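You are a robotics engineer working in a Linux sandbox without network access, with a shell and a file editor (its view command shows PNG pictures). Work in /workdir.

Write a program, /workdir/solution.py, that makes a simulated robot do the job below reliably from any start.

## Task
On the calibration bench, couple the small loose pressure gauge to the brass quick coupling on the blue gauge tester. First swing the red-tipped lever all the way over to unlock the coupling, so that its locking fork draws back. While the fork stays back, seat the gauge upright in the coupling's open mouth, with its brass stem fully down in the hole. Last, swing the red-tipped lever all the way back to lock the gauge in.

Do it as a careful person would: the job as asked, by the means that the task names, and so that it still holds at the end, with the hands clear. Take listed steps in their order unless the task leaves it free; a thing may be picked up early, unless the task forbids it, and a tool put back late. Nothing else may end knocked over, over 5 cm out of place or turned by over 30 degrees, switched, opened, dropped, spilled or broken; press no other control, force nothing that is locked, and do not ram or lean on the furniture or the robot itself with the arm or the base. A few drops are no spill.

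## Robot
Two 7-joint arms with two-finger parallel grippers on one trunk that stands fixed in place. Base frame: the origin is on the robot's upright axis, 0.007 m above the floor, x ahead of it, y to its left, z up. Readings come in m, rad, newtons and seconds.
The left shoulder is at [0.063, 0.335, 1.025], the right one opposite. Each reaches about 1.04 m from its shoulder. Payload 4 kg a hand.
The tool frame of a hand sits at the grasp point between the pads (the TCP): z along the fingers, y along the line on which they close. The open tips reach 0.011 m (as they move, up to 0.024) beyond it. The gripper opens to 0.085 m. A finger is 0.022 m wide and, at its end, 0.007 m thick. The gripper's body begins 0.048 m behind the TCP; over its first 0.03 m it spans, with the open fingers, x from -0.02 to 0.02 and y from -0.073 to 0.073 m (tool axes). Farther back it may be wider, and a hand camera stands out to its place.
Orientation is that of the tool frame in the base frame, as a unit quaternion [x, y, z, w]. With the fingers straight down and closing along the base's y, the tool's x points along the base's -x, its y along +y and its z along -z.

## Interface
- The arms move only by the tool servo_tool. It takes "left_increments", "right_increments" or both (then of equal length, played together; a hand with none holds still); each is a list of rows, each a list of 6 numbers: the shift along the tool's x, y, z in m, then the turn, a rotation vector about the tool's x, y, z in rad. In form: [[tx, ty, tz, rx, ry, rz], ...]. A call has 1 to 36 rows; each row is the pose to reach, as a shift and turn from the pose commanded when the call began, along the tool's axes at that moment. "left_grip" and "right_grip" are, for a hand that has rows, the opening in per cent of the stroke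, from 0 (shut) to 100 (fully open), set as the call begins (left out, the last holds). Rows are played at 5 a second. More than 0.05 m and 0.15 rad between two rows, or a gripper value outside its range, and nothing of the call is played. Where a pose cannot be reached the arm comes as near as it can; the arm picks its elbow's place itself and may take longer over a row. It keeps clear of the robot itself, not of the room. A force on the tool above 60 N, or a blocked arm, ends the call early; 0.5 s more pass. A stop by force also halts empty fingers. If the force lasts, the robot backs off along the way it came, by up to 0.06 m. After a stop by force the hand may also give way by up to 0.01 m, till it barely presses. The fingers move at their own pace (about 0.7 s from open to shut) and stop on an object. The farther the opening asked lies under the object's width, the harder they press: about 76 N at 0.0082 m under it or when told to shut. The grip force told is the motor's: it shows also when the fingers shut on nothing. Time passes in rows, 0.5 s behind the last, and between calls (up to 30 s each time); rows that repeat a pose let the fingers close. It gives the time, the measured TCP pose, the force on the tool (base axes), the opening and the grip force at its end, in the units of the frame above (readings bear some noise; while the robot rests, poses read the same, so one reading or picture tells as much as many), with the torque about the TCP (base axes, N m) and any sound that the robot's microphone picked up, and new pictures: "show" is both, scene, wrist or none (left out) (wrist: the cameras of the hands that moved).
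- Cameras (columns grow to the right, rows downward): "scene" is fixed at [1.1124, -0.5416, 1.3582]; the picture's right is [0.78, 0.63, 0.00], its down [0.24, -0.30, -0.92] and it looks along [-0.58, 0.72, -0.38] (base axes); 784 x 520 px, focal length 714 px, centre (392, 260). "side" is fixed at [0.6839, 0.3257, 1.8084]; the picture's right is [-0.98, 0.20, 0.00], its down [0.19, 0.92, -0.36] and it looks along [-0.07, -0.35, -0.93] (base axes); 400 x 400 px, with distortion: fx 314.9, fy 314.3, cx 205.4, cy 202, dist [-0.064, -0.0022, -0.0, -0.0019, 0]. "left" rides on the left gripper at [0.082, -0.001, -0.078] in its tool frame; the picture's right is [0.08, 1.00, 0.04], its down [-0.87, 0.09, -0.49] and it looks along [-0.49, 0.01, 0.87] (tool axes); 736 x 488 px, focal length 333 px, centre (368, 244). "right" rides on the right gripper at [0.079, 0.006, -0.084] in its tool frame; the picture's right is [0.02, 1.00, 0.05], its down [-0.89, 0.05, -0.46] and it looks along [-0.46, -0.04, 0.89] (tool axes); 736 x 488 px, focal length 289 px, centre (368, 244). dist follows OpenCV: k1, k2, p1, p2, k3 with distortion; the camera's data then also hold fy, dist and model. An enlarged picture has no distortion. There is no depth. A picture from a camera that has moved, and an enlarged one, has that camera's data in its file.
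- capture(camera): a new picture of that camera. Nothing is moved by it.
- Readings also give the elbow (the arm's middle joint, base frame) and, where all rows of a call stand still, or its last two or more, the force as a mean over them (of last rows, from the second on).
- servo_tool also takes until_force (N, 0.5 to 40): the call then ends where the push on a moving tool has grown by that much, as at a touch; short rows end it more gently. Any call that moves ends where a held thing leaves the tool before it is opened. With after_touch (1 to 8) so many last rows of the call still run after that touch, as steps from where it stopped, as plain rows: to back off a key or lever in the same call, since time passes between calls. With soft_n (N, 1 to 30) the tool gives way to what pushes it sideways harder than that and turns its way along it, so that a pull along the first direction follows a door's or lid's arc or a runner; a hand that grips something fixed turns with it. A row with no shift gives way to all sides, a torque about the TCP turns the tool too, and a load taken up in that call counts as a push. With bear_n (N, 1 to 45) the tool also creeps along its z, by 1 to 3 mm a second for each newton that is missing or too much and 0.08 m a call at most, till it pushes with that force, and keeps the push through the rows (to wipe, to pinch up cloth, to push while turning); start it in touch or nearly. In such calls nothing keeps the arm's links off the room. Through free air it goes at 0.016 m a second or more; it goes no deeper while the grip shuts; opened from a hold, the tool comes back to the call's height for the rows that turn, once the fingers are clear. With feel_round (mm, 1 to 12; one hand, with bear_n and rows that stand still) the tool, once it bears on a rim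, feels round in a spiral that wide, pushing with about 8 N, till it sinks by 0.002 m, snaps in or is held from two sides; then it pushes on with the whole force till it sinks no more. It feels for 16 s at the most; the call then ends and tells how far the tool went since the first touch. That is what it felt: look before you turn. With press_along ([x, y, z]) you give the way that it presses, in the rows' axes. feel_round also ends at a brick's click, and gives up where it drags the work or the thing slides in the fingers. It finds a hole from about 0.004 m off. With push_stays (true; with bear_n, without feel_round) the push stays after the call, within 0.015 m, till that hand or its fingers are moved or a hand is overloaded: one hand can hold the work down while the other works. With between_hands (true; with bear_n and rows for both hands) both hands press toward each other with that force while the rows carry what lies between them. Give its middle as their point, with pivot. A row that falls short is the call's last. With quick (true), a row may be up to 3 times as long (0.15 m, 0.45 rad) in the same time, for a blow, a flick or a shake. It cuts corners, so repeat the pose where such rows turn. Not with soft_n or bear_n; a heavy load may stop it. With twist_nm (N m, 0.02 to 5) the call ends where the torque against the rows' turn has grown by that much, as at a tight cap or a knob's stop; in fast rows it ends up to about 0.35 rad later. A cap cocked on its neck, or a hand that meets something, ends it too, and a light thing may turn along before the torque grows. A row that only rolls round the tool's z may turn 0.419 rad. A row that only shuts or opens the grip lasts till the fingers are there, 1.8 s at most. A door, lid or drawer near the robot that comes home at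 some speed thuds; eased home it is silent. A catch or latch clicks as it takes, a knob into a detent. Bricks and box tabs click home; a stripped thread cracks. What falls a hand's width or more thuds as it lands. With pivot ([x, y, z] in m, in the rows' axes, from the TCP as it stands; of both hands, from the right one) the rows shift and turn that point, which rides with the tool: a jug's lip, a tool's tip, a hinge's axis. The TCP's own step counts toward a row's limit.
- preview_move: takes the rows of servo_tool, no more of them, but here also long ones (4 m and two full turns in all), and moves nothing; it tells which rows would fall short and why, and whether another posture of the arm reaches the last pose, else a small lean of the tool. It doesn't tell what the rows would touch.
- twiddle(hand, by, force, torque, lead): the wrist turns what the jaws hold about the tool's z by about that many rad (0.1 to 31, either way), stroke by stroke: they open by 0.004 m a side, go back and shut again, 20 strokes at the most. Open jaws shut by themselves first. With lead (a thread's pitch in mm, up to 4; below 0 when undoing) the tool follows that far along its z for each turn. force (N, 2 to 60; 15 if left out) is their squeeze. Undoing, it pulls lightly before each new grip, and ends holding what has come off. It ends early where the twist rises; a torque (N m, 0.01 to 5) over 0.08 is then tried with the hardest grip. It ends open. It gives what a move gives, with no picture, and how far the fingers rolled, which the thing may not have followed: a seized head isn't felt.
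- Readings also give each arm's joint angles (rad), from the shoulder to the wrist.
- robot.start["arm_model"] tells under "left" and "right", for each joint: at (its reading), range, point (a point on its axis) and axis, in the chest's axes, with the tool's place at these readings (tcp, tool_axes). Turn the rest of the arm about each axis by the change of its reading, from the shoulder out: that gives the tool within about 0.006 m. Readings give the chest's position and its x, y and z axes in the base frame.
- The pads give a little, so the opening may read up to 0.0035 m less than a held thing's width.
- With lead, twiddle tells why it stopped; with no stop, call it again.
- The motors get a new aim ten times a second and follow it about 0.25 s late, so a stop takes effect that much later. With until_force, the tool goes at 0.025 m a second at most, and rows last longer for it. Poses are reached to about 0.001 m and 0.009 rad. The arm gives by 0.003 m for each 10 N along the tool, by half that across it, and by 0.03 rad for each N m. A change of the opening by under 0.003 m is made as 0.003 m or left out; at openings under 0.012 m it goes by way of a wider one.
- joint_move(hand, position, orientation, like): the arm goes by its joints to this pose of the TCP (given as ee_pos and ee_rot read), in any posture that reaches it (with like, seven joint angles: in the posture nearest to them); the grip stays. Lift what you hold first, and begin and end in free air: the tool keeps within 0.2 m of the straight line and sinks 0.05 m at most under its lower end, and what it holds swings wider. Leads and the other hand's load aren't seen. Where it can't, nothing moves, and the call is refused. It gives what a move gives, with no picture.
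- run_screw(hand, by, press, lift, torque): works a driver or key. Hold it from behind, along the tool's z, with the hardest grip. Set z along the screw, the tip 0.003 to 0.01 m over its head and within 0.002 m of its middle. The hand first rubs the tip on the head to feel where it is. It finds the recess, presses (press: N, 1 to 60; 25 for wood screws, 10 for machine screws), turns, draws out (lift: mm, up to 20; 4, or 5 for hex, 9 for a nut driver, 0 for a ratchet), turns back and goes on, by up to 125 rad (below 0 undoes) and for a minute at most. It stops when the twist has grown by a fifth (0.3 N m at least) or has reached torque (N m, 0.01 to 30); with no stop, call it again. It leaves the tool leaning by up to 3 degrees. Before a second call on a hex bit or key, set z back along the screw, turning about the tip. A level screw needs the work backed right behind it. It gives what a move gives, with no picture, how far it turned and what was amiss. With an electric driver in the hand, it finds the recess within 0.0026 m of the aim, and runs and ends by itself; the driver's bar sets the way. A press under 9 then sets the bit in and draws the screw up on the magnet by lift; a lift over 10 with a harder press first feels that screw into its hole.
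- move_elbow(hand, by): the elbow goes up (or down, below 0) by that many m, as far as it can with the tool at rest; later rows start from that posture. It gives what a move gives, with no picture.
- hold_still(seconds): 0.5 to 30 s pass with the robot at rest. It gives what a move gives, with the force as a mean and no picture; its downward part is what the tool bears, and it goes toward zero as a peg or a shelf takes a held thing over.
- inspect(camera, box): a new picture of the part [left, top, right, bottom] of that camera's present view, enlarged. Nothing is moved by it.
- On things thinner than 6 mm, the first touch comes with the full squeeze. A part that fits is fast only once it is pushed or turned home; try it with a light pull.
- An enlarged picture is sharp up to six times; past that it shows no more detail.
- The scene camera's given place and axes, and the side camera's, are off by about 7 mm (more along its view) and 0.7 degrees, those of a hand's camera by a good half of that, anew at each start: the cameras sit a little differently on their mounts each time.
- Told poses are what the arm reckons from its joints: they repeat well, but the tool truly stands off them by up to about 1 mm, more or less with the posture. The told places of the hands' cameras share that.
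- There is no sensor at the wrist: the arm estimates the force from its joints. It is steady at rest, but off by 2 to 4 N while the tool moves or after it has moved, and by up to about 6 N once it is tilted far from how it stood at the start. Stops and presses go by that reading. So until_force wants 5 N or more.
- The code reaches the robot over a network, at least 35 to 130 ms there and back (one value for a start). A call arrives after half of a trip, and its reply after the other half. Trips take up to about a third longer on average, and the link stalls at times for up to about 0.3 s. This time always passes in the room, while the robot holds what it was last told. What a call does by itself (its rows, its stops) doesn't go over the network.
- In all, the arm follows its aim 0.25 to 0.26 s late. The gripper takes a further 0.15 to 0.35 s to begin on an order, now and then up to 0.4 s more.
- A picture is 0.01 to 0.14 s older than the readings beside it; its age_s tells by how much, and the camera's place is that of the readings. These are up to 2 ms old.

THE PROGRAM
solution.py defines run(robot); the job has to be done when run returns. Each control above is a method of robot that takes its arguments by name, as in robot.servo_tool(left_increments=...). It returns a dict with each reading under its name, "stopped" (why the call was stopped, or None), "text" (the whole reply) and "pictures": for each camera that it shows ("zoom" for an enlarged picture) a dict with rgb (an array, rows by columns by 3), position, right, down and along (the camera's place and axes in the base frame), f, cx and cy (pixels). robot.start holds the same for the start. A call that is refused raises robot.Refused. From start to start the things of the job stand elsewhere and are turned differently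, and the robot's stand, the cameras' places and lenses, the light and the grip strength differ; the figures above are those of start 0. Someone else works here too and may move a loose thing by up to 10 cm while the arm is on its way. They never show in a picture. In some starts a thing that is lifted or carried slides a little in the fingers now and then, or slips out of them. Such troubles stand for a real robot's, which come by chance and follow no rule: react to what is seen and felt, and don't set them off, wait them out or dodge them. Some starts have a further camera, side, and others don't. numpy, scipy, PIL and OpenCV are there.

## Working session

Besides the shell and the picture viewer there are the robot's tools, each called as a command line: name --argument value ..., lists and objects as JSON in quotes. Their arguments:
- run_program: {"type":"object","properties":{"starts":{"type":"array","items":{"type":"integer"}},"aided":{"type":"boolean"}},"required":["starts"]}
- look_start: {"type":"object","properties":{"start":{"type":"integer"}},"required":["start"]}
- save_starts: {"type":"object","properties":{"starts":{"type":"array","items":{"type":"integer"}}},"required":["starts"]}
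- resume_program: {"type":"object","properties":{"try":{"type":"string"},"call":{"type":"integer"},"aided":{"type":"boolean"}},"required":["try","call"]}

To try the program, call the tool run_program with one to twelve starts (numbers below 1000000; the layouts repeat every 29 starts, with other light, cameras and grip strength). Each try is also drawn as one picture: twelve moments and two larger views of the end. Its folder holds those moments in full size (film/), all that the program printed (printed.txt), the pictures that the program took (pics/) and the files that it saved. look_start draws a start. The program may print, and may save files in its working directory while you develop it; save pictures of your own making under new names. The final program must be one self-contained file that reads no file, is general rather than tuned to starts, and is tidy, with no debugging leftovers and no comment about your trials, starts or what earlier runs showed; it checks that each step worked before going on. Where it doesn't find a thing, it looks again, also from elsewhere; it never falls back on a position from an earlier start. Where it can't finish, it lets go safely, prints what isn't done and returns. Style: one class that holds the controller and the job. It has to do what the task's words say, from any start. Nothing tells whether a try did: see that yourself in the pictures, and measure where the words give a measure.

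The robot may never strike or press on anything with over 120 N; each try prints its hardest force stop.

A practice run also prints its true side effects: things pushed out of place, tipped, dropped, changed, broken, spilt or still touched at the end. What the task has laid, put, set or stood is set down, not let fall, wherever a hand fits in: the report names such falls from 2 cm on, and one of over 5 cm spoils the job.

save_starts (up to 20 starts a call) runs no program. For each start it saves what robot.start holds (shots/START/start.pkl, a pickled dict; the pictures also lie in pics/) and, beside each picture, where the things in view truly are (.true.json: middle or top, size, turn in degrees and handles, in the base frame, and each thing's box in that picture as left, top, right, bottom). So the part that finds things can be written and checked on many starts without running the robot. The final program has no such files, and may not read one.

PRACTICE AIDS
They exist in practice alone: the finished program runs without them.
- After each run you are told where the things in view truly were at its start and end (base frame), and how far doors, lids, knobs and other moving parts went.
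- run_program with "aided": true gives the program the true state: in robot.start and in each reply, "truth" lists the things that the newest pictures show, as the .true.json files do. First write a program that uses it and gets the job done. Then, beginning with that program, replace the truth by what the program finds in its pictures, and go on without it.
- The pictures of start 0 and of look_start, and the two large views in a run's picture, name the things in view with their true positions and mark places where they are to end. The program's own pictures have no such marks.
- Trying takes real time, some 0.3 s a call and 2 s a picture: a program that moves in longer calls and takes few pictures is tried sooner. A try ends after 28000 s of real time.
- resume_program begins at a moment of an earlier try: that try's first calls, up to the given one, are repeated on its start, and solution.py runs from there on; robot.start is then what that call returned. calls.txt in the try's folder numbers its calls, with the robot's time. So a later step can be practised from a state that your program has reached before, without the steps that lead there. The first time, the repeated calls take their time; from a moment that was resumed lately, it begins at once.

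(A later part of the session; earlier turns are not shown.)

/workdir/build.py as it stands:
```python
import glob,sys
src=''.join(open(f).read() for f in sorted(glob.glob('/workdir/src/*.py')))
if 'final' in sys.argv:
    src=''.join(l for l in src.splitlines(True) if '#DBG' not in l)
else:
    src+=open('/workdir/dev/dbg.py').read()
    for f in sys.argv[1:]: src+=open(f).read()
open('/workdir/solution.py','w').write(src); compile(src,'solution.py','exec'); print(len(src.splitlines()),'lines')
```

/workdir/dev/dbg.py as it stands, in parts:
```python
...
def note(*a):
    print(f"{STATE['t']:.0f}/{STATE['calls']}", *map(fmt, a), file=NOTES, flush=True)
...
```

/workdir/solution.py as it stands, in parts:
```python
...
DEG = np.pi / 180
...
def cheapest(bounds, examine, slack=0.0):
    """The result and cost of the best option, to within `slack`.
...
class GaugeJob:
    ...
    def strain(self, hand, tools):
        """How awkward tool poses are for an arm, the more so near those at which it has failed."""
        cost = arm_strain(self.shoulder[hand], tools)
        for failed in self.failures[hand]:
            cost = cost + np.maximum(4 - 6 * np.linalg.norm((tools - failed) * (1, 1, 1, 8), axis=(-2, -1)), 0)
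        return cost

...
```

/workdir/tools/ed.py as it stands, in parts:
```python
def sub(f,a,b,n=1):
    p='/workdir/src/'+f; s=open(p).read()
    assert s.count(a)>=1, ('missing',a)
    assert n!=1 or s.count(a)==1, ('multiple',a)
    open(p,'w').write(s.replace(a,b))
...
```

```bash
cd /workdir && sed -n 800,1180p solution.py
```

```text
        self.last_seen = None  # where the gauge was last known to be
        self.held = None  # for a held gauge: the hand, the grip, its frame in the hand and where it was taken
        self.probes = []  # solids round the temperature probes, which topple at a touch
        self.clutter = None  # points on the other things on the bench
        self.gauge_grips, self.lever_grips = gauge_grips(), lever_grips()
        self.seat_plans = {}
        self.failures = {hand: [] for hand in HANDS}  # tool poses at which a move or a grip has failed

    # ------------------------------------------------------------ the job

    def run(self):
        steps = [("finding the tester and the gauge", self.look_around),
                 ("unlocking the coupling", lambda: self.swing_lever(UNLOCKED)),
                 ("seating the gauge", self.seat_gauge),
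                 ("locking the gauge in", self.lock_gauge)]
        setbacks = []
        while steps and len(setbacks) < SETBACKS and max(map(setbacks.count, setbacks), default=0) < REPEATS:
            try:
                steps[0][1]()
                steps.pop(0)
            except (RuntimeError, self.robot.Refused) as trouble:
                setbacks.append(str(trouble))
                self.clear_hands()
        if steps:
            print(f"Not done: {', '.join(name for name, _ in steps)} ({setbacks[-1]}).")
        if not self.clear_hands():
            print("Not done: drawing the hands back.")

    def look_around(self):
        for hand in HANDS:
            self.swing_arm(hand, 0.0)
        for hand in HANDS:
            self.calibrate(hand)
        self.find_tester()
        self.find_gauge()
        self.inspect_coupling(self.nearest_hand(self.tester[:3, 3]))

    def lock_gauge(self):
        if self.gauge is None or not self.is_in_seat(self.gauge):
            self.seat_gauge()
        if not self.confirm_seated(self.swing_lever(LOCKED)):
            raise RuntimeError("the gauge is no longer seated")

    def clear_hands(self):
        """Set down what is held and draw both hands back; tells whether that worked."""
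        busy = list(HANDS) if self.tester is not None else []
        for hand in busy * 2:
            with suppress(RuntimeError, self.robot.Refused):
                if hand in busy:
                    if self.holds(hand):
                        self.set_gauge_aside()
                    self.rest(hand)
                    busy.remove(hand)
        return not busy

    # ------------------------------------------------------------ the lever

    def swing_lever(self, goal):
        """Swing the lever to its stop at `goal`, stroke by stroke; returns the views that show it there."""
        for _ in range(12):
            hand, grip, end = self.plan_stroke(goal)
            if not self.stroke(hand, grip, end, end == goal) or end == goal:
                views = self.inspect_coupling(hand)
                if abs(self.lever - goal) < LEVER_SLACK:
                    return views
        raise RuntimeError("the lever does not reach its stop")

    def plan_stroke(self, goal):
        """The hand, grip and end angle for the next stroke, in which the hand turns with the lever."""
        way = goal - self.lever
        parts = [angle * DEG for angle in (55, 40, 28, 20, 13, 7) if angle * DEG < abs(way) - 5 * DEG]
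        ends = [goal] + [self.lever + np.sign(way) * part for part in parts]
        levers = np.array([[lever_frame(self.tester, angle) for angle in np.linspace(self.lever, end, 4)]
                           for end in ends])
        tools = levers[None] @ np.array([grip.tool for grip in self.lever_grips])[:, None, None]
        bounds = np.array([self.strain(hand, tools).max(-1) for hand in HANDS])
        bounds += np.array([[grip.cost] for grip in self.lever_grips]) + [0, *(1.5 + 1 / part for part in parts)]
        bounds[0] += 1  # the left hand has to reach across the pump

        def examine(index):
            h, g, e = np.unravel_index(index, bounds.shape)
            hand, grip, arc = HANDS[h], self.lever_grips[g], tools[g, e]
            balls = hand_balls(grip.opening)
            cost = tightness(self.clearance(hand, balls, arc, "lever").min())
            if cost < np.inf:
                cost = max(cost, *(self.way_out(hand, balls, tool, "lever")[1] for tool in arc[[0, -1]]))
            return (hand, grip, ends[e]), cost

        plan, cost = cheapest(bounds.ravel(), examine, 0.2)
        if plan is None:
            raise RuntimeError("no grip on the lever is free")
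        return plan

    def stroke(self, hand, grip, end, to_stop):
        """Grip the lever, turn it to `end` or on to its stop, and let go; tells whether it followed."""
        lever = lever_frame(self.tester, self.lever)
        if not self.take_hold(hand, grip, lever, LEVER, "lever"):
            return False
        hold = inverse(lever) @ self.tool(hand)

        def felt_angle():
            x, _, z = apply(inverse(self.tester) @ self.tool(hand) @ inverse(hold), Z * TIP_RADIUS) - PIVOT
            return np.arctan2(-x, z)

        aims = [lever_frame(self.tester, angle) @ hold for angle in np.linspace(self.lever, end, 18)]
        stopped = self.move(hand, aims, settle=0)
        felt = [felt_angle()]
        nudge = np.sign(end - LOCKED / 2) * 2 * DEG
        while to_stop and not stopped and len(felt) < 6:
            aims.append(lever_frame(self.tester, end + nudge * len(felt)) @ hold)
            stopped = self.move(hand, aims[-1:], start=aims[-2], settle=0)
            felt.append(felt_angle())
            if len(felt) > 2 and abs(felt[-1] - felt[-3]) < 2.2 * DEG:
                break  # the lever no longer follows: it is at its stop
        self.lever = felt[-1]
        self.let_go(hand, grip, "lever")
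        return abs(self.lever - end) < 10 * DEG

    # ------------------------------------------------------------ the gauge

    def seat_gauge(self):
        """Bring the gauge into the open coupling; if it was moved or sits badly in the hand, take it anew."""
        hand = self.nearest_hand(self.tester[:3, 3])
        for _ in range(9):
            if self.held:
                self.set_gauge_aside()
                self.inspect_coupling(hand)
            if self.gauge is None:
                self.find_gauge()
            if self.is_in_seat(self.gauge):
                self.make_room_for(hand)
                if self.confirm_seated(self.inspect_coupling(hand)):
                    return
                continue
            if self.lever > UNLOCKED + LEVER_SLACK:
                self.swing_lever(UNLOCKED)
            hand, grip, seat = self.plan_pick()
            if self.pick_gauge(hand, grip) and seat is not None:
                self.insert_gauge(seat)
        raise RuntimeError("the gauge does not go into the coupling")

    def seats(self):
        """The frames of the seated gauge, turned every way."""
        return self.tester @ [pose(Z * (SEAT + STEM_END), turn(Z * yaw)) for yaw in np.arange(0, 360, 10) * DEG]

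    def plan_seat(self, hand, grip):
        """The turn of the seated gauge that suits this grip, and its cost."""
        if (hand, id(grip)) not in self.seat_plans:
            seats, balls = self.seats(), hand_balls(grip.opening)
            self.seat_plans[hand, id(grip)] = cheapest(
                self.strain(hand, seats @ grip.tool),
                lambda index: (seats[index], self.way_out(hand, balls, seats[index] @ grip.tool, "gauge")[1]), 0.1)
        return self.seat_plans[hand, id(grip)]

    def plan_pick(self):
        """The hand, grip and seat for the gauge; no seat if it is better set down and gripped anew first."""
        tools = self.gauge @ [grip.tool for grip in self.gauge_grips]
        bounds = np.array([self.strain(hand, tools) for hand in HANDS])
        bounds += [grip.cost for grip in self.gauge_grips]
        bounds[1] += 0.7  # the pump leaves the left hand little room to watch the right one
        places, onward = self.free_places()

        def examine(index):
            h, g = np.unravel_index(index, bounds.shape)
            hand, grip = HANDS[h], self.gauge_grips[g]
            cost = self.way_out(hand, hand_balls(grip.opening), tools[g], "gauge")[1]
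            if cost == np.inf:
                return None, cost
            seat, direct = self.plan_seat(hand, grip)
            detour = REGRIP_COST + (self.strain(hand, places @ grip.tool) + bench_costs(grip) + onward).min()
            return (hand, grip, seat if direct < detour else None), cost + min(direct, detour)

        plan, cost = cheapest(bounds.ravel(), examine, 0.1)
        if plan is None:
            self.gauge = None
            raise RuntimeError("no grip on the gauge is free")
        return plan

    def pick_gauge(self, hand, grip):
        """Take the gauge and lift it a little; tells whether the hand then holds it."""
        taken = self.take_hold(hand, grip, self.gauge, CASE, "gauge")
        origin, self.gauge = self.gauge, None
        if taken:
            self.held = SimpleNamespace(hand=hand, grip=grip, gauge=inverse(grip.tool), origin=origin)
            lifted, _ = self.way_out(hand, self.balls_of(hand), self.tool(hand), "gauge", skip=0.01)
            self.move(hand, [lifted], step=0.01)
            self.check_hold(hand)
        return taken

    def check_hold(self, *cameras):
        """See whether the gauge has slid up or down between the pads."""
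        tool = self.tool(self.held.hand)
        case = tool @ self.held.gauge
        views = [self.picture(camera, case[:3, 3], 0.16) for camera in cameras]
        edges_of = visible_edges(CASE, 0.002, self.tester_solids())
        seen, share = best_of([fit_pose(views, edges_of, shifted(case, -Z * drop), tool[:3, [0, 2]].T @ SHIFT,
                                        (0.003, 0.002, 0.001, 0.0005)) for drop in np.arange(-0.02, 0.055, 0.01)])
        if share > 0.35 and gap_between(seen, case)[0] > 0.006:
            self.held.gauge = inverse(tool) @ seen

    def insert_gauge(self, seat):
        """Line the held gauge up over the coupling and push it down; let go only if it has gone home."""
        hand, grip = self.held.hand, self.held.grip
        hover, seated = Z * (MOUTH - SEAT + HOVER), seat @ inverse(self.held.gauge)
        if not self.travel(hand, shifted(seated, hover + Z * 0.02), seated):
            return
        self.check_hold(hand)
        for _ in range(6):
            seated = seat @ inverse(self.held.gauge)
            if (self.clearance(hand, hand_balls(grip.opening), [seated], "gauge")[0] < 0
                    or not self.can_follow(hand, [shifted(seated, hover), seated])):
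                break
            self.move(hand, [shifted(seated, hover)], step=0.005, angle=0.04, until_force=10)
            seen = self.see_held_gauge()
            if seen is None:
                continue
            seat = pose(self.seats()[0, :3, 3], upright(seen)[:3, :3])
            off, lean = gap_between(seen, shifted(seat, hover))
            if off > 0.005 or lean > 5 * DEG:
                continue
            self.press_home(hand, seat @ inverse(self.held.gauge))
            self.check_hold(*HANDS)
            if self.is_in_seat(self.tool(hand) @ self.held.gauge):
                self.gauge = seat
                with suppress(RuntimeError):
                    self.rest(OTHER[hand])
                self.let_go(hand, grip, "gauge")
                return
        self.move(hand, [shifted(self.tool(hand), Z * 0.035)], step=0.005)
        self.shun(hand, seated)

    def press_home(self, hand, seated):
        """Push the stem into the mouth till it bears, trying all round if it meets the rim."""
        for aside in [0 * X, *(level(sixths * np.pi / 3) * 0.0017 for sixths in (0, 3, 1, 4, 2, 5))]:
            self.move(hand, [shifted(seated, aside + Z * (MOUTH - SEAT + 0.005))], step=0.004, angle=0.03)
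            self.move(hand, [shifted(seated, aside - Z * 0.01)], step=0.0015, until_force=8, settle=0)
            if self.tool(hand)[2, 3] - seated[2, 3] < 0.003:
                break

    def see_held_gauge(self):
        """The frame of the gauge over the coupling as the other hand sees it, if it does."""
        hand = self.held.hand
        views = self.inspect_coupling(OTHER[hand])
        tool = self.tool(hand)
        case = tool @ self.held.gauge
        pivots = [tool[:3, 1]] + [case[:3, 1]] * (self.held.grip.width > CASE_DEPTH)
        slips = np.vstack([SHIFT, *(np.r_[0, 0, 0, axis] for axis in pivots)])
        edges_of = visible_edges(CASE, 0.002, self.tester_solids())
        for slides in ([0], [-0.02, 0, 0.02]):
            seen, share = best_of([fit_pose(views, edges_of, shifted(case, tool[:3, :3] @ slide), slips,
                                            (0.005, 0.003, 0.002, 0.001, 0.0005))
                                   for slide in grid_of(slides, 0, slides)])
            seen, stem = fit_stem(views, seen, self.tester_solids(), slips)
            if share > 0.33 and stem > 0.19:
                self.held.gauge = inverse(tool) @ seen
                return seen
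        self.shun(OTHER[hand], self.tool(OTHER[hand]))
        return None

    def confirm_seated(self, views):
        """Whether the views show the gauge in its seat; if not, its place counts as unknown."""
        case, share = fit_case(views, self.gauge, self.tester_solids())
        if share < 0.25 or not self.is_in_seat(case):
            self.gauge = None
        return self.gauge is not None

    def is_in_seat(self, case):
        """Whether the case stands as low and as straight over the coupling as only a seated gauge can."""
        x, y, z = case[:3, 3] - self.seats()[0, :3, 3]
        return np.hypot(x, y) < 0.008 and abs(z) < 0.003

    def set_gauge_aside(self):
        """Put the held gauge down on the free bench, turned for a good next grip, or else back where it was."""
        hand, grip = self.held.hand, self.held.grip
        self.rest(OTHER[hand])
        as_held = self.held.origin @ grip.tool @ self.held.gauge
        lowest = (apply(as_held, GAUGE_BALLS[:, :3])[:, 2] - GAUGE_BALLS[:, 3]).min()
        places, costs = self.free_places()
        places = np.array([*places.reshape(-1, 4, 4), self.held.origin,
                           shifted(as_held, Z * max(self.tester[2, 3] - lowest, 0))])
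        costs, tools = np.append(costs + bench_costs(grip), [50, 100]), places @ inverse(self.held.gauge)

        def examine(index):
            cost = self.way_out(hand, hand_balls(grip.opening), shifted(tools[index], Z * 0.002), "gauge")[1]
            return index, cost

        index, cost = cheapest(self.strain(hand, tools) + costs, examine, 0.2)
        if index is None or not self.travel(hand, shifted(tools[index], Z * 0.03), tools[index]):
            raise RuntimeError("there is no free place for the gauge")
        self.move(hand, [shifted(tools[index], -Z * 0.006)], step=0.003, until_force=6)
        self.gauge = places[index]
        try:
            self.let_go(hand, grip, "gauge")
            self.rest(hand)
        finally:
            self.gauge = None

    def free_places(self):
        """Frames for the gauge at rest beside the tester, and for each the cost of seating it by way of there."""
        spots = apply(self.tester, grid_of(np.arange(-0.17, 0.05, 0.03), np.arange(-0.3, -0.11, 0.02), 0))
        room = self.room_distance(spots + Z * 0.09, "gauge")
        roomy = room >= min(0.055, 0.9 * room.max())
        turned = np.array([pose(axes=turn(Z * yaw)) @ RESTS for yaw in np.arange(0, 360, 20) * DEG])
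        places = np.vstack([pose(spot) @ turned for spot in spots[roomy]])
        grips = np.array([grip.tool for grip in self.gauge_grips])
        taking = np.array([bench_costs(grip) + grip.cost for grip in self.gauge_grips])
        taking[grips[:, 2, 2] > 0.05] = np.inf  # fingers that point up along the gauge cannot seat it
        costs = np.full(places.shape[:2], 30.0)
        for hand in HANDS:
            seating = self.strain(hand, self.seats()[:, None] @ grips).min(0)
            for rest, cost in enumerate(taking.T + seating):
                best = np.argsort(cost)[:40]
                strains = self.strain(hand, places[:, rest, None] @ grips[best])
                costs[:, rest] = np.minimum(costs[:, rest], (strains + cost[best]).min(1))
        return places, costs + 150 * np.repeat(room.max() - room[roomy], len(turned))[:, None]

    # ------------------------------------------------------------ looking

    def picture(self, hand, target=None, span=0.0):
        """A view from a hand's camera; with a target, enlarged to be `span` m high there."""
        if target is None:
            picture = self.robot.capture(camera=hand)["pictures"][hand]
        else:
            lens = self.lens[hand]
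            size = np.array(lens["rgb"].shape[1::-1])
            local = apply(inverse(self.tool(hand) @ self.mount[hand] @ self.correction[hand]), target)
            half = size / 2 * np.clip(span * lens["f"] / local[2] / size[1], 1 / 6, 0.95)
            middle = np.clip(local[:2] / local[2] * lens["f"] + (lens["cx"], lens["cy"]), half, size - half)
            corners = [int(edge) for edge in (*middle - half, *middle + half)]
            picture = self.robot.inspect(camera=hand, box=corners)["pictures"]["zoom"]
        return make_view(picture, self.correction[hand], np.vstack([self.hand_in_room(h) for h in HANDS]))

    def glimpse(self, hand, frame, solids):
        """How far a thing lies beside its supposed place, seen from where the hand is; None if it is not there."""
        middle = apply(frame, np.mean([solid.frame[:3, 3] for solid in solids], axis=0))
        view = self.picture(hand, middle, 0.14)
        across = np.linalg.svd([middle - view.eye])[2][1:] @ SHIFT
        edges_of = visible_edges(solids, 0.0015, self.tester_solids())
        seen, share = fit_pose([view], edges_of, frame, across, (0.002, 0.001, 0.0005))
        return (seen - frame)[:3, 3] if share > 0.25 and gap_between(seen, frame)[0] < 0.007 else None

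    def calibrate(self, hand):
        """Find how the hand's camera sits on its bracket, from where it sees the fingers."""
        for outward in (0, 15, 30):
            if outward:
                self.swing_arm(hand, SIDE[hand] * outward * DEG)
            tool = self.tool(hand)
            views = [self.picture(hand, apply(tool, (0.005, 0.05 * side, -0.02)), 0.058) for side in (1, -1)]
            for view in views:
                view.free_depth[:] = 9
            correction, share = camera_correction(views, tool)
            if share > 0.55:
                self.correction[hand] = correction
                return
        raise RuntimeError(f"the {hand} camera does not see its fingers")

    def find_tester(self):
        for azimuth in (None, 40, -40, 15):
            for hand in HANDS[::int(np.sign(azimuth))] if azimuth else ():
                self.swing_arm(hand, azimuth * DEG)
            tester, share = search_tester([self.picture(hand) for hand in HANDS])
            if share > 0.3:
                self.tester = tester
                return
        raise RuntimeError("the tester is not in sight")

    def find_gauge(self):
        """Search the bench for the gauge, first where it last was, and map what else stands there."""
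        bench = self.tester[2, 3]
        middles = list(apply(self.tester, [(-0.09, -0.18, 0), (-0.08, -0.34, 0), (-0.08, 0, 0), (0.08, -0.15, 0),
                                           (-0.1, 0.2, 0)]))
        if self.last_seen is not None:
            middles.insert(0, np.array([*self.last_seen[:2], bench]))
        for middle in middles:
            hand = self.nearest_hand(middle)
            self.make_room_for(hand)
            views = [self.picture(hand) for _ in self.vantages(hand, [middle + Z * 0.05], 5, 58, 0.4, 14, 0)]
            places = middle + grid_of(np.arange(-0.27, 0.27, 0.006), np.arange(-0.36, 0.33, 0.006), 0)
            for probe in search_probes(views, places[distance_to(self.tester_solids(), places) > 0.01]):
                self.probes += placed(probe, PROBE_WITH_MARGIN)
            points = clutter_points(views, bench)
```

```bash
cd /workdir && sed -n 1180,1550p solution.py
```

```text
            points = clutter_points(views, bench)
            for case in self.likely_cases(views, places):
                self.gauge = upright(case)
                self.map_clutter(points, middle)
                self.gauge = self.inspect_gauge(hand, case)
                self.map_clutter(points, middle)
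                if self.gauge is not None:
                    self.last_seen = self.gauge[:3, 3]
                    return
        raise RuntimeError("the gauge is not in sight")

    def likely_cases(self, views, places):
        """Frames where the views may show the gauge's case: first resting at one of the places, then anyhow."""
        solids, bench = self.tester_solids(), self.tester[2, 3]
        on_body = places[distance_to(solids, places + Z * BODY_TOP) < 0.001] + Z * BODY_TOP
        places = np.vstack([places, on_body, apply(self.tester, [Z * SEAT, Z * MOUTH])])
        for centres, normals in (resting_cases(places), cases_by_brass(views, bench, solids)):
            free = self.fixed_distance(centres) > 0.005
            fits = [fit_case(views, case, solids, (0.003, 0.002, 0.0012))
                    for case in likeliest_cases(views, centres[free], normals[free])]
            case, share = best_of([fit for fit in fits if self.has_room_for(fit[0])])
            if share > 0.2:
                yield case

    def inspect_gauge(self, hand, case):
        """Look closely at what seems to be the gauge's case; returns the gauge's frame if it is."""
        targets = case[:3, 3] + grid_of((-0.015, 0.015), (-0.015, 0.015), (0.002, 0.02))
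        solids, views = self.tester_solids(), []
        for _ in self.vantages(hand, targets, 4, 45, 0.25, 50):
            views.append(self.picture(hand, case[:3, 3], 0.17))
            if len(views) > 1:
                case, _ = fit_case(views, case, solids)
                agreeing = aligned(views, visible_edges(CASE, 0.003, solids), case)
                case, share = fit_case(agreeing, case, solids, (0.001, 0.0005))
                gauge, stem = fit_stem(agreeing, case, solids)
                if share < 0.2 or not self.has_room_for(case):
                    break
                on_end = abs(case[2, 3] - self.tester[2, 3] - STEM_END) < 0.007 or self.is_in_seat(case)
                if on_end and abs(case[2, 1]) < 0.1 and share > (0.3 if stem > 0.2 else 0.42):
                    return upright(case)
                if share > 0.3 and stem > 0.2:
                    return gauge
        return None

    def map_clutter(self, points, middle):
        """Keep the points that belong to no known thing, as columns standing on the bench."""
        bench = self.tester[2, 3]
        points = points[distance_to(self.tester_solids(), points) > 0.012]
        points = points[distance_to(self.probes, points) > 0]
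        if self.gauge is not None:
            points = points[distance_to(placed(self.gauge, CASE + STEM), points) > 0.008]
        points = points[np.argsort(-points[:, 2])]
        tops = points[np.unique(np.rint(points[:, :2] / 0.003), axis=0, return_index=True)[1]]
        columns = np.vstack([tops - Z * drop for drop in np.arange(0, 0.32, 0.008)])
        columns = columns[columns[:, 2] > bench]
        if self.clutter is not None:
            older = self.clutter.data
            columns = np.vstack([columns, older[np.linalg.norm(older[:, :2] - middle[:2], axis=1) > 0.2]])
        self.clutter = cKDTree(np.unique(columns, axis=0))

    def inspect_coupling(self, hand):
        """Look at the coupling from two sides for its exact place and, unless a hand hides it, the lever's angle."""
        targets = apply(self.tester, [(0, 0, MOUTH + 0.002), (0, 0, MOUTH + 0.02), (0, -0.03, 0.1),
                                      PIVOT + Z * 0.03, PIVOT - X * 0.05 + Z * 0.02])
        middle = apply(self.tester, (-0.01, -0.02, 0.16))
        edges_of = visible_edges(COUPLING, 0.0015, placed(self.tester, FIXED_PARTS))
        for _ in range(3):
            views = [self.picture(hand, middle, 0.22) for _ in self.vantages(hand, targets, 2, 35, 0.27, 50)]
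            tester, share = fit_pose(views, edges_of, self.tester, SHIFT, (0.003, 0.002, 0.001))
            tester, _ = fit_pose(views, mouth_edges, tester, SHIFT, (0.001, 0.0006))
            views = aligned(views, mouth_edges, tester)
            lever, redness = (self.lever, 1) if self.held else search_lever(views, tester)
            if share > 0.2 and redness > 0.3:
                self.tester, self.lever = tester, lever
                return views
            self.shun(hand, self.tool(hand))
        raise RuntimeError("the coupling is not in sight")

    def vantages(self, hand, targets, count, elevation, distance, apart, clear=6):
        """Bring the camera to `count` places with a clear view of the targets, `apart` degrees apart."""
        targets = np.array(targets)
        middle = targets.mean(0)
        ahead = heading(middle - self.shoulder[hand])
        aside, rise, far = grid_of(np.arange(-96, 97, 12) * DEG, np.arange(14, 81, 11) * DEG,
                                   distance * np.array([0.85, 1, 1.25, 1.6, 2.1])).T
        ways = np.array([level(ahead + a) * np.cos(r) - Z * np.sin(r) for a, r in zip(aside, rise)])
        eyes = middle - ways * far[:, None]
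        axes = [tool_axes(ahead + 0.7 * a, 102 * DEG - r) for a, r in zip(aside, rise)]
        tools = np.array([pose(eye - turned @ self.mount[hand][:3, 3], turned) for eye, turned in zip(eyes, axes)])
        bounds = ((rise / DEG - elevation) / 25) ** 2 + 1.5 * np.abs(np.log(far / distance)) + 0.1 * aside ** 2

        def examine(index):
            with_headroom = [tools[index], shifted(tools[index], Z * 0.04)]
            cost = tightness(self.clearance(hand, self.balls_of(hand), with_headroom).min() - 0.02, 0.03)
            if cost < np.inf:
                lines = targets + unit(eyes[index] - targets) * np.arange(0.02, far[index], 0.008)[:, None, None]
                other = self.hand_in_room(OTHER[hand])
                gap, nearest = cKDTree(other[:, :3]).query(lines)
                gap = np.minimum(gap - other[nearest, 3], self.room_distance(lines, "gauge", "lever"))
                cost += clear * np.clip(1 - gap.min(0) / 0.012, 0, 1).mean()
            return index, cost

        for _ in range(count + 5):
            index, cost = cheapest(bounds + 0.5 * self.strain(hand, tools), examine)
            if index is None:
                break
            bounds[index] = np.inf
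            if self.travel(hand, tools[index]):
                yield
                bounds += 6 * np.maximum(1 - np.arccos(np.clip(ways @ ways[index], -1, 1)) / (apart * DEG), 0)
                count -= 1
                if not count:
                    return
        raise RuntimeError("the camera finds no place to look from")

    # ------------------------------------------------------------ what is in the way

    def tester_solids(self):
        return placed(self.tester, FIXED_PARTS + COUPLING + VENT_VALVE)

    def fixed_distance(self, points):
        """Distance of points from the bench and the tester."""
        return np.minimum(points[..., 2] - self.tester[2, 3], distance_to(self.tester_solids(), points))

    def has_room_for(self, case):
        return self.fixed_distance(apply(case, CASE_BALLS[:, :3])).min() > 0.003

    def hand_in_room(self, hand):
        return move_balls(self.tool(hand), hand_balls(round(self.readings[f"{hand}_opening"], 3)))

    def balls_of(self, hand):
        """The hand and what it holds, as balls in the tool frame."""
        balls = hand_balls(round(self.readings[f"{hand}_opening"], 3))
        return np.vstack([balls, move_balls(self.held.gauge, GAUGE_BALLS)]) if self.holds(hand) else balls

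    def strain(self, hand, tools):
        """How awkward tool poses are for an arm, the more so near those at which it has failed."""
        cost = arm_strain(self.shoulder[hand], tools)
        for failed in self.failures[hand]:
            cost = cost + np.maximum(4 - 6 * np.linalg.norm((tools - failed) * (1, 1, 1, 8), axis=(-2, -1)), 0)
        return cost

    def shun(self, hand, tool):
        self.failures[hand].append(tool)
        self.seat_plans.clear()

    def room_distance(self, points, *but):
        """Distance of points from all that is known to stand about, `but` the things named."""
        solids = list(self.probes)
        if "lever" not in but:
            solids += placed(lever_frame(self.tester, self.lever), LEVER)
        if "gauge" not in but and self.gauge is not None:
            solids += placed(self.gauge, [CASE[1], rod((0, 0, -68), (0, 0, 0), 9)])
        nearest = np.minimum(self.fixed_distance(points), distance_to(solids, points))
        if self.clutter is None:
            return nearest
        return np.minimum(nearest, self.clutter.query(points, distance_upper_bound=0.09)[0])

    def clearance(self, hand, balls, tools, thing=None):
        """For each tool pose, the least gap that these balls and the forearm keep from the room.

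        A hand at work on a `thing` may touch it; any other also keeps off the other arm and what is not yet seen.
        """
        tools = np.asarray(tools)
        wrists = tools[:, :3, 3] - tools[:, :3, 2] * WRIST - self.shoulder[hand]
        centres = np.hstack([balls[:, :3] @ tools[:, :3, :3].transpose(0, 2, 1) + tools[:, None, :3, 3],
                             self.shoulder[hand] + np.linspace(wrists, raised_elbow(wrists), 8, axis=1)])
        gaps = self.room_distance(centres, thing)
        if thing is None:
            other = OTHER[hand]
            solids = placed(self.tool(other), HAND_WITH_MARGIN)
            solids += [rod(np.array(self.readings[f"{other}_elbow"]) * 1000, joint * 1000, 80)
                       for joint in (self.shoulder[other], apply(self.tool(other), -Z * WRIST))]
            solids += placed(self.tester, UNSEEN_CLUTTER if self.clutter is None else [])
            gaps = np.minimum(gaps, distance_to(solids, centres))
        return (gaps - np.r_[balls[:, 3], [FOREARM_RADIUS] * 8]).min(1)

    def way_out(self, hand, balls, tool, thing, skip=0.0):
        """The end of the freest straight way from a grip on `thing` along the pads, and its cost.

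        A load starts in touch with its support: for it, `skip` m go unchecked and straight up is preferred.
        """
        if not skip and tightness(self.clearance(hand, balls, [tool], thing)[0]) == np.inf:
            return tool @ pose(-Z * STAND_OFF), np.inf
        back, up = -tool[:3, 2], Z if skip else unit(Z - tool[:3, 1] * tool[2, 1])
        ways = [back, unit(back + up)] + [up] * bool(skip or up @ back > 0)
        paths = [[shifted(tool, way * far) for far in np.linspace(skip, STAND_OFF, 7)]
                 for way in (ways[::-1] if skip else ways)]
        costs = [tightness(self.clearance(hand, balls, path, thing)) for path in paths]
        costs = [cost.max() + 0.1 * cost.mean() + 9 * (self.strain(hand, path[-1]) == np.inf)
                 for cost, path in zip(costs, paths)]
        return paths[np.argmin(costs)][-1], min(costs)

    def route(self, hand, goal):
        """Poses on a free way to the goal, over whatever stands between; None if there is no such way."""
        start, shoulder, balls = self.tool(hand), self.shoulder[hand], self.balls_of(hand)
        easy = tool_axes(heading(start[:3, 3] + goal[:3, 3] - 2 * shoulder), 55 * DEG)
        spins = np.linspace(*(rotvec_of(easy.T @ end[:3, :3]) for end in (start, goal)), 4)
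        slack = max(0.0, 0.003 - self.clearance(hand, balls, [start, goal]).min())
        lifts = [(0, 0)] + [(max(rise, 0) + over, max(-rise, 0) + over)
                            for rise in [goal[2, 3] - start[2, 3]] for over in (0, 0.04, 0.08, 0.14, 0.22, 0.3)]

        def examine(index):
            places = np.linspace(*(end[:3, 3] + Z * lift for end, lift in zip((start, goal), lifts[index])), 4)
            corners = [pose(place, easy @ turn(spin)) for place, spin in zip(places, spins)]
            path = [within_reach(shoulder, tool) for tool in steps_along(start, [*corners, goal], 0.014, 0.05)]
            room = self.clearance(hand, balls, path)
            kept = (room < 0.03) | (np.arange(len(path))[::-1] % 2 == 0)  # longer steps where there is room
            return list(np.array(path)[kept]), 0.05 * tightness(room + slack, 0.035).sum()

        return cheapest([2 * sum(lift) for lift in lifts], examine)[0]

    # ------------------------------------------------------------ moving

    def tool(self, hand):
        return pose(self.readings[f"{hand}_ee_pos"], Rotation.from_quat(self.readings[f"{hand}_ee_rot"]).as_matrix())

    def nearest_hand(self, place):
        return min(HANDS, key=lambda hand: np.linalg.norm(place - self.shoulder[hand]))

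    def holds(self, hand):
        return self.held is not None and self.held.hand == hand

    def take_in(self, reply):
        """Keep a reply's readings and notice if the gauge has left the fingers; returns why it stopped."""
        self.readings.update(reply)
        if self.held:
            hand = self.held.hand
            self.last_seen = self.tool(hand)[:3, 3]
            if self.readings[f"{hand}_finger_force"] < 3 or "left the tool" in (reply["stopped"] or ""):
                self.let_go(hand, self.held.grip, "gauge")
                raise RuntimeError("the gauge slipped out of the fingers")
        return reply["stopped"]

    @staticmethod
    def rows(start, poses):
        return [[*map(float, step[:3, 3]), *map(float, rotvec_of(step))] for step in inverse(start) @ poses]

    def move(self, hand, goals, step=0.035, angle=0.11, start=None, settle=1, **options):
        """Go straight through the goals; returns why the robot stopped early, if it did."""
        start = self.tool(hand) if start is None else start
        poses = steps_along(start, goals, step, angle) + [goals[-1]] * settle
        while poses:
            part, poses = poses[:27], poses[27:]
            stopped = self.take_in(self.robot.servo_tool(**{f"{hand}_increments": self.rows(start, part)}, **options))
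            if stopped:
                return stopped
            start = part[-1]
        return None

    def glide(self, hand, path):
        """Go along a way piece by piece, keeping the elbow up; returns why the robot stopped early, if it did."""
        start = self.tool(hand)
        for piece in np.array_split(path, len(path) // 8 + 1):
            if stopped := self.move(hand, piece, start=start):
                return stopped
            start, shoulder = piece[-1], self.shoulder[hand]
            sag = (shoulder + raised_elbow(apply(start, -Z * WRIST) - shoulder) - self.readings[f"{hand}_elbow"])[2]
            if sag > 0.05:
                self.take_in(self.robot.move_elbow(hand=hand, by=float(min(sag, 0.3))))
        return None

    def set_opening(self, hand, opening):
        self.move(hand, [self.tool(hand)], settle=3, **{f"{hand}_grip": min(100.0, 100 * opening / 0.085)})

    def is_wound_up(self, hand):
        """Whether the arm has drifted far from its plain posture with the elbow up."""
        joints = np.abs(self.readings[f"{hand}_joint angles"])
        return joints[2] > 0.9 or joints[4] > 2.0

    def can_follow(self, hand, path):
        rows = self.rows(self.tool(hand), path[::-(len(path) // 30 + 1)][::-1])
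        verdict = self.robot.preview_move(**{f"{hand}_increments": rows})["text"]
        return "short" not in verdict

    def is_at(self, hand, goal):
        off, askew = gap_between(self.tool(hand), goal)
        return off < 0.008 and askew < 4 * DEG

    def travel(self, hand, goal, *onward):
        """Go to a pose in free air, by way of the resting pose if need be.

        Tells whether the hand got there with an arm that can also reach the `onward` poses.
        """
        for detour in (False, True):
            if detour:
                self.rest(hand, unwind=True)
            path = self.route(hand, goal)
            if path is not None and self.can_follow(hand, path):
                self.glide(hand, path)
                if self.is_at(hand, path[-1]) and (not onward or self.can_follow(hand, onward)):
                    return True
        self.shun(hand, goal)
        return False

    def rest_pose(self, hand, azimuth):
        return pose(self.shoulder[hand] + level(azimuth) * 0.47 + Z * 0.3, tool_axes(azimuth, 50 * DEG))

    def swing_arm(self, hand, azimuth):
        """Go by the joints to the high resting pose, elbow up, that points this way or, failing that, further out."""
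        for aim in azimuth + SIDE[hand] * np.array([0, 15, 35]) * DEG:
            goal = self.rest_pose(hand, aim)
            with suppress(self.robot.Refused):
                self.take_in(self.robot.joint_move(
                    hand=hand, position=goal[:3, 3].tolist(),
                    orientation=Rotation.from_matrix(goal[:3, :3]).as_quat().tolist(),
                    like=[float(-SIDE[hand] * aim), -0.17, 0, 1.47, 0, 0.97, 0]))
                return

    def rest(self, hand, unwind=False):
        """Bring the hand up and out of the other's way."""
        azimuth = 0.5 * heading(self.tester[:3, 3]) + SIDE[hand] * 12 * DEG
        goal = self.rest_pose(hand, azimuth)
        for _ in range(3):
            if gap_between(self.tool(hand), goal)[0] < 0.02:
                break
            path = self.route(hand, goal)
            if path is not None and not self.glide(hand, path):
                break
            self.edge_away(hand)
        else:
            raise RuntimeError(f"the {hand} hand has no free way back")
        if unwind or self.is_wound_up(hand):
            self.swing_arm(hand, azimuth)

    def edge_away(self, hand):
        """Take a short step in the direction that gives the hand the most room."""
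        paths = [[within_reach(self.shoulder[hand], shifted(self.tool(hand), way * far)) for far in (0.01, 0.02, 0.03)]
                 for way in unit(grid_of(*3 * [(-1, 0, 1)]))]
        freest = max(paths, key=lambda path: self.clearance(hand, self.balls_of(hand), path).sum())
        self.move(hand, freest, step=0.005, until_force=10)

    def make_room_for(self, hand):
        self.rest(OTHER[hand])
        if self.is_wound_up(hand):
            self.rest(hand)

    def take_hold(self, hand, grip, frame, solids, thing):
        """Go near a thing, see that it is still there, go in and grip it; tells whether the hand holds it."""
        tool = frame @ grip.tool
        self.make_room_for(hand)
        self.set_opening(hand, grip.opening)
        if not self.travel(hand, self.way_out(hand, hand_balls(grip.opening), tool, thing)[0], tool):
            return False
        shift = self.glimpse(hand, frame, solids)
        if shift is None:
            self.shun(hand, tool)
            return False
        tool = tool @ pose(Y * (shift @ tool[:3, 1]))
        if not self.move(hand, [tool], step=0.005, until_force=12) and self.is_at(hand, tool):
            self.set_opening(hand, grip.closed)
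            if abs(self.readings[f"{hand}_opening"] - grip.width) < 0.003:
                return True
        self.shun(hand, tool)
        self.let_go(hand, grip, thing)
        return False

    def let_go(self, hand, grip, thing):
        if self.holds(hand):
            self.held = None
        self.set_opening(hand, grip.opening)
        self.move(hand, [self.way_out(hand, hand_balls(grip.opening), self.tool(hand), thing)[0]], step=0.008)


def run(robot):
    GaugeJob(robot).run()
```

```bash
cd /workdir && grep -n "cost = cheapest" -A2 src/50_job.py; head -20 src/10_geometry.py; cat tools/ed.py
```

```text
119:        plan, cost = cheapest(bounds.ravel(), examine, 0.2)
120-        if plan is None:
121-            raise RuntimeError("no grip on the lever is free")
--
206:        plan, cost = cheapest(bounds.ravel(), examine, 0.1)
207-        if plan is None:
208-            self.gauge = None
--
325:        index, cost = cheapest(self.strain(hand, tools) + costs, examine, 0.2)
326-        if index is not None: note("aside", cost, apply(inverse(self.tester), places[index][:3, 3]) * 1000, describe(tools[index]))  #DBG
327-        if index is None or not self.travel(hand, shifted(tools[index], Z * 0.03), tools[index]):
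--
530:            index, cost = cheapest(bounds + 0.5 * self.strain(hand, tools), examine)
531-            if index is None:
532-                break
from contextlib import suppress
from functools import cache
from types import SimpleNamespace

import cv2
import numpy as np
from scipy.spatial import cKDTree
from scipy.spatial.transform import Rotation

DEG = np.pi / 180
X, Y, Z = np.eye(3)


# ---------------------------------------------------------------- poses (4 x 4 matrices)

def unit(v):
    return v / np.maximum(np.linalg.norm(v, axis=-1, keepdims=True), 1e-12)


def pose(place=(0, 0, 0), axes=np.eye(3)):
def sub(f,a,b,n=1):
    p='/workdir/src/'+f; s=open(p).read()
    assert s.count(a)>=1, ('missing',a)
    assert n!=1 or s.count(a)==1, ('multiple',a)
    open(p,'w').write(s.replace(a,b))
def between(f,a,b,new):
    p='/workdir/src/'+f; s=open(p).read(); i=s.index(a); j=s.index(b,i+1) if b else len(s)
    open(p,'w').write(s[:i]+new+s[j:])
G,M,V,F,P,J='10_geometry.py','15_models.py','20_vision.py','30_finders.py','40_planning.py','50_job.py'
```

```bash
cd /workdir && grep -n "#DBG" src/50_job.py | grep -n "cost"
```

```text
3:122:        note("stroke", plan[0], self.lever / DEG, plan[2] / DEG, "cost", cost, describe(lever_frame(self.tester, self.lever) @ plan[1].tool))  #DBG
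6:210:        note("pick", plan[0], plan[1].width, plan[1].cost, "cost", cost, describe(self.gauge @ plan[1].tool), "seat", plan[2] is not None and describe(plan[2] @ plan[1].tool))  #DBG
11:326:        if index is not None: note("aside", cost, apply(inverse(self.tester), places[index][:3, 3]) * 1000, describe(tools[index]))  #DBG
19:533:            note("vantage", hand, (ahead + aside[index]) / DEG, rise[index] / DEG, far[index], "cost", bounds[index], cost)  #DBG
```

```bash
cd /workdir && cat > /tmp/e.py <<'EOF'
from ed import *
sub(J, "plan, cost = cheapest(bounds.ravel(), examine, 0.2)", "plan, _ = cheapest(bounds.ravel(), examine, 0.2)")
sub(J, "plan, cost = cheapest(bounds.ravel(), examine, 0.1)", "plan, _ = cheapest(bounds.ravel(), examine, 0.1)")
sub(J, "index, cost = cheapest(self.strain(hand, tools) + costs", "index, _ = cheapest(self.strain(hand, tools) + costs")
sub(J, "index, cost = cheapest(bounds + 0.5", "index, _ = cheapest(bounds + 0.5")
sub(J, 'plan[2] / DEG, "cost", cost,', 'plan[2] / DEG, "cost", _,')
sub(J, 'plan[1].cost, "cost", cost,', 'plan[1].cost, "cost", _,')
sub(J, 'note("aside", cost,', 'note("aside", _,')
sub(J, '"cost", bounds[index], cost)', '"cost", bounds[index], _)')
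sub(G, "from contextlib import suppress\n", '''"""Couples the loose pressure gauge to the gauge tester: unlock the coupling, seat the gauge, lock it in.

The things are found by fitting simple solid models to the edges in the hand cameras' pictures. The same models,
with a map of what else stands on the bench, serve to choose grips, viewpoints and free ways.
"""
from contextlib import suppress
''')
EOF
cd tools && python3 - < /tmp/e.py; cd .. && python3 build.py final && python3 tools/lint.py; awk 'length>120' solution.py | head; grep -n "note(\|DBG\|truth" solution.py
```

```text
1550 lines
undefined trouble
```

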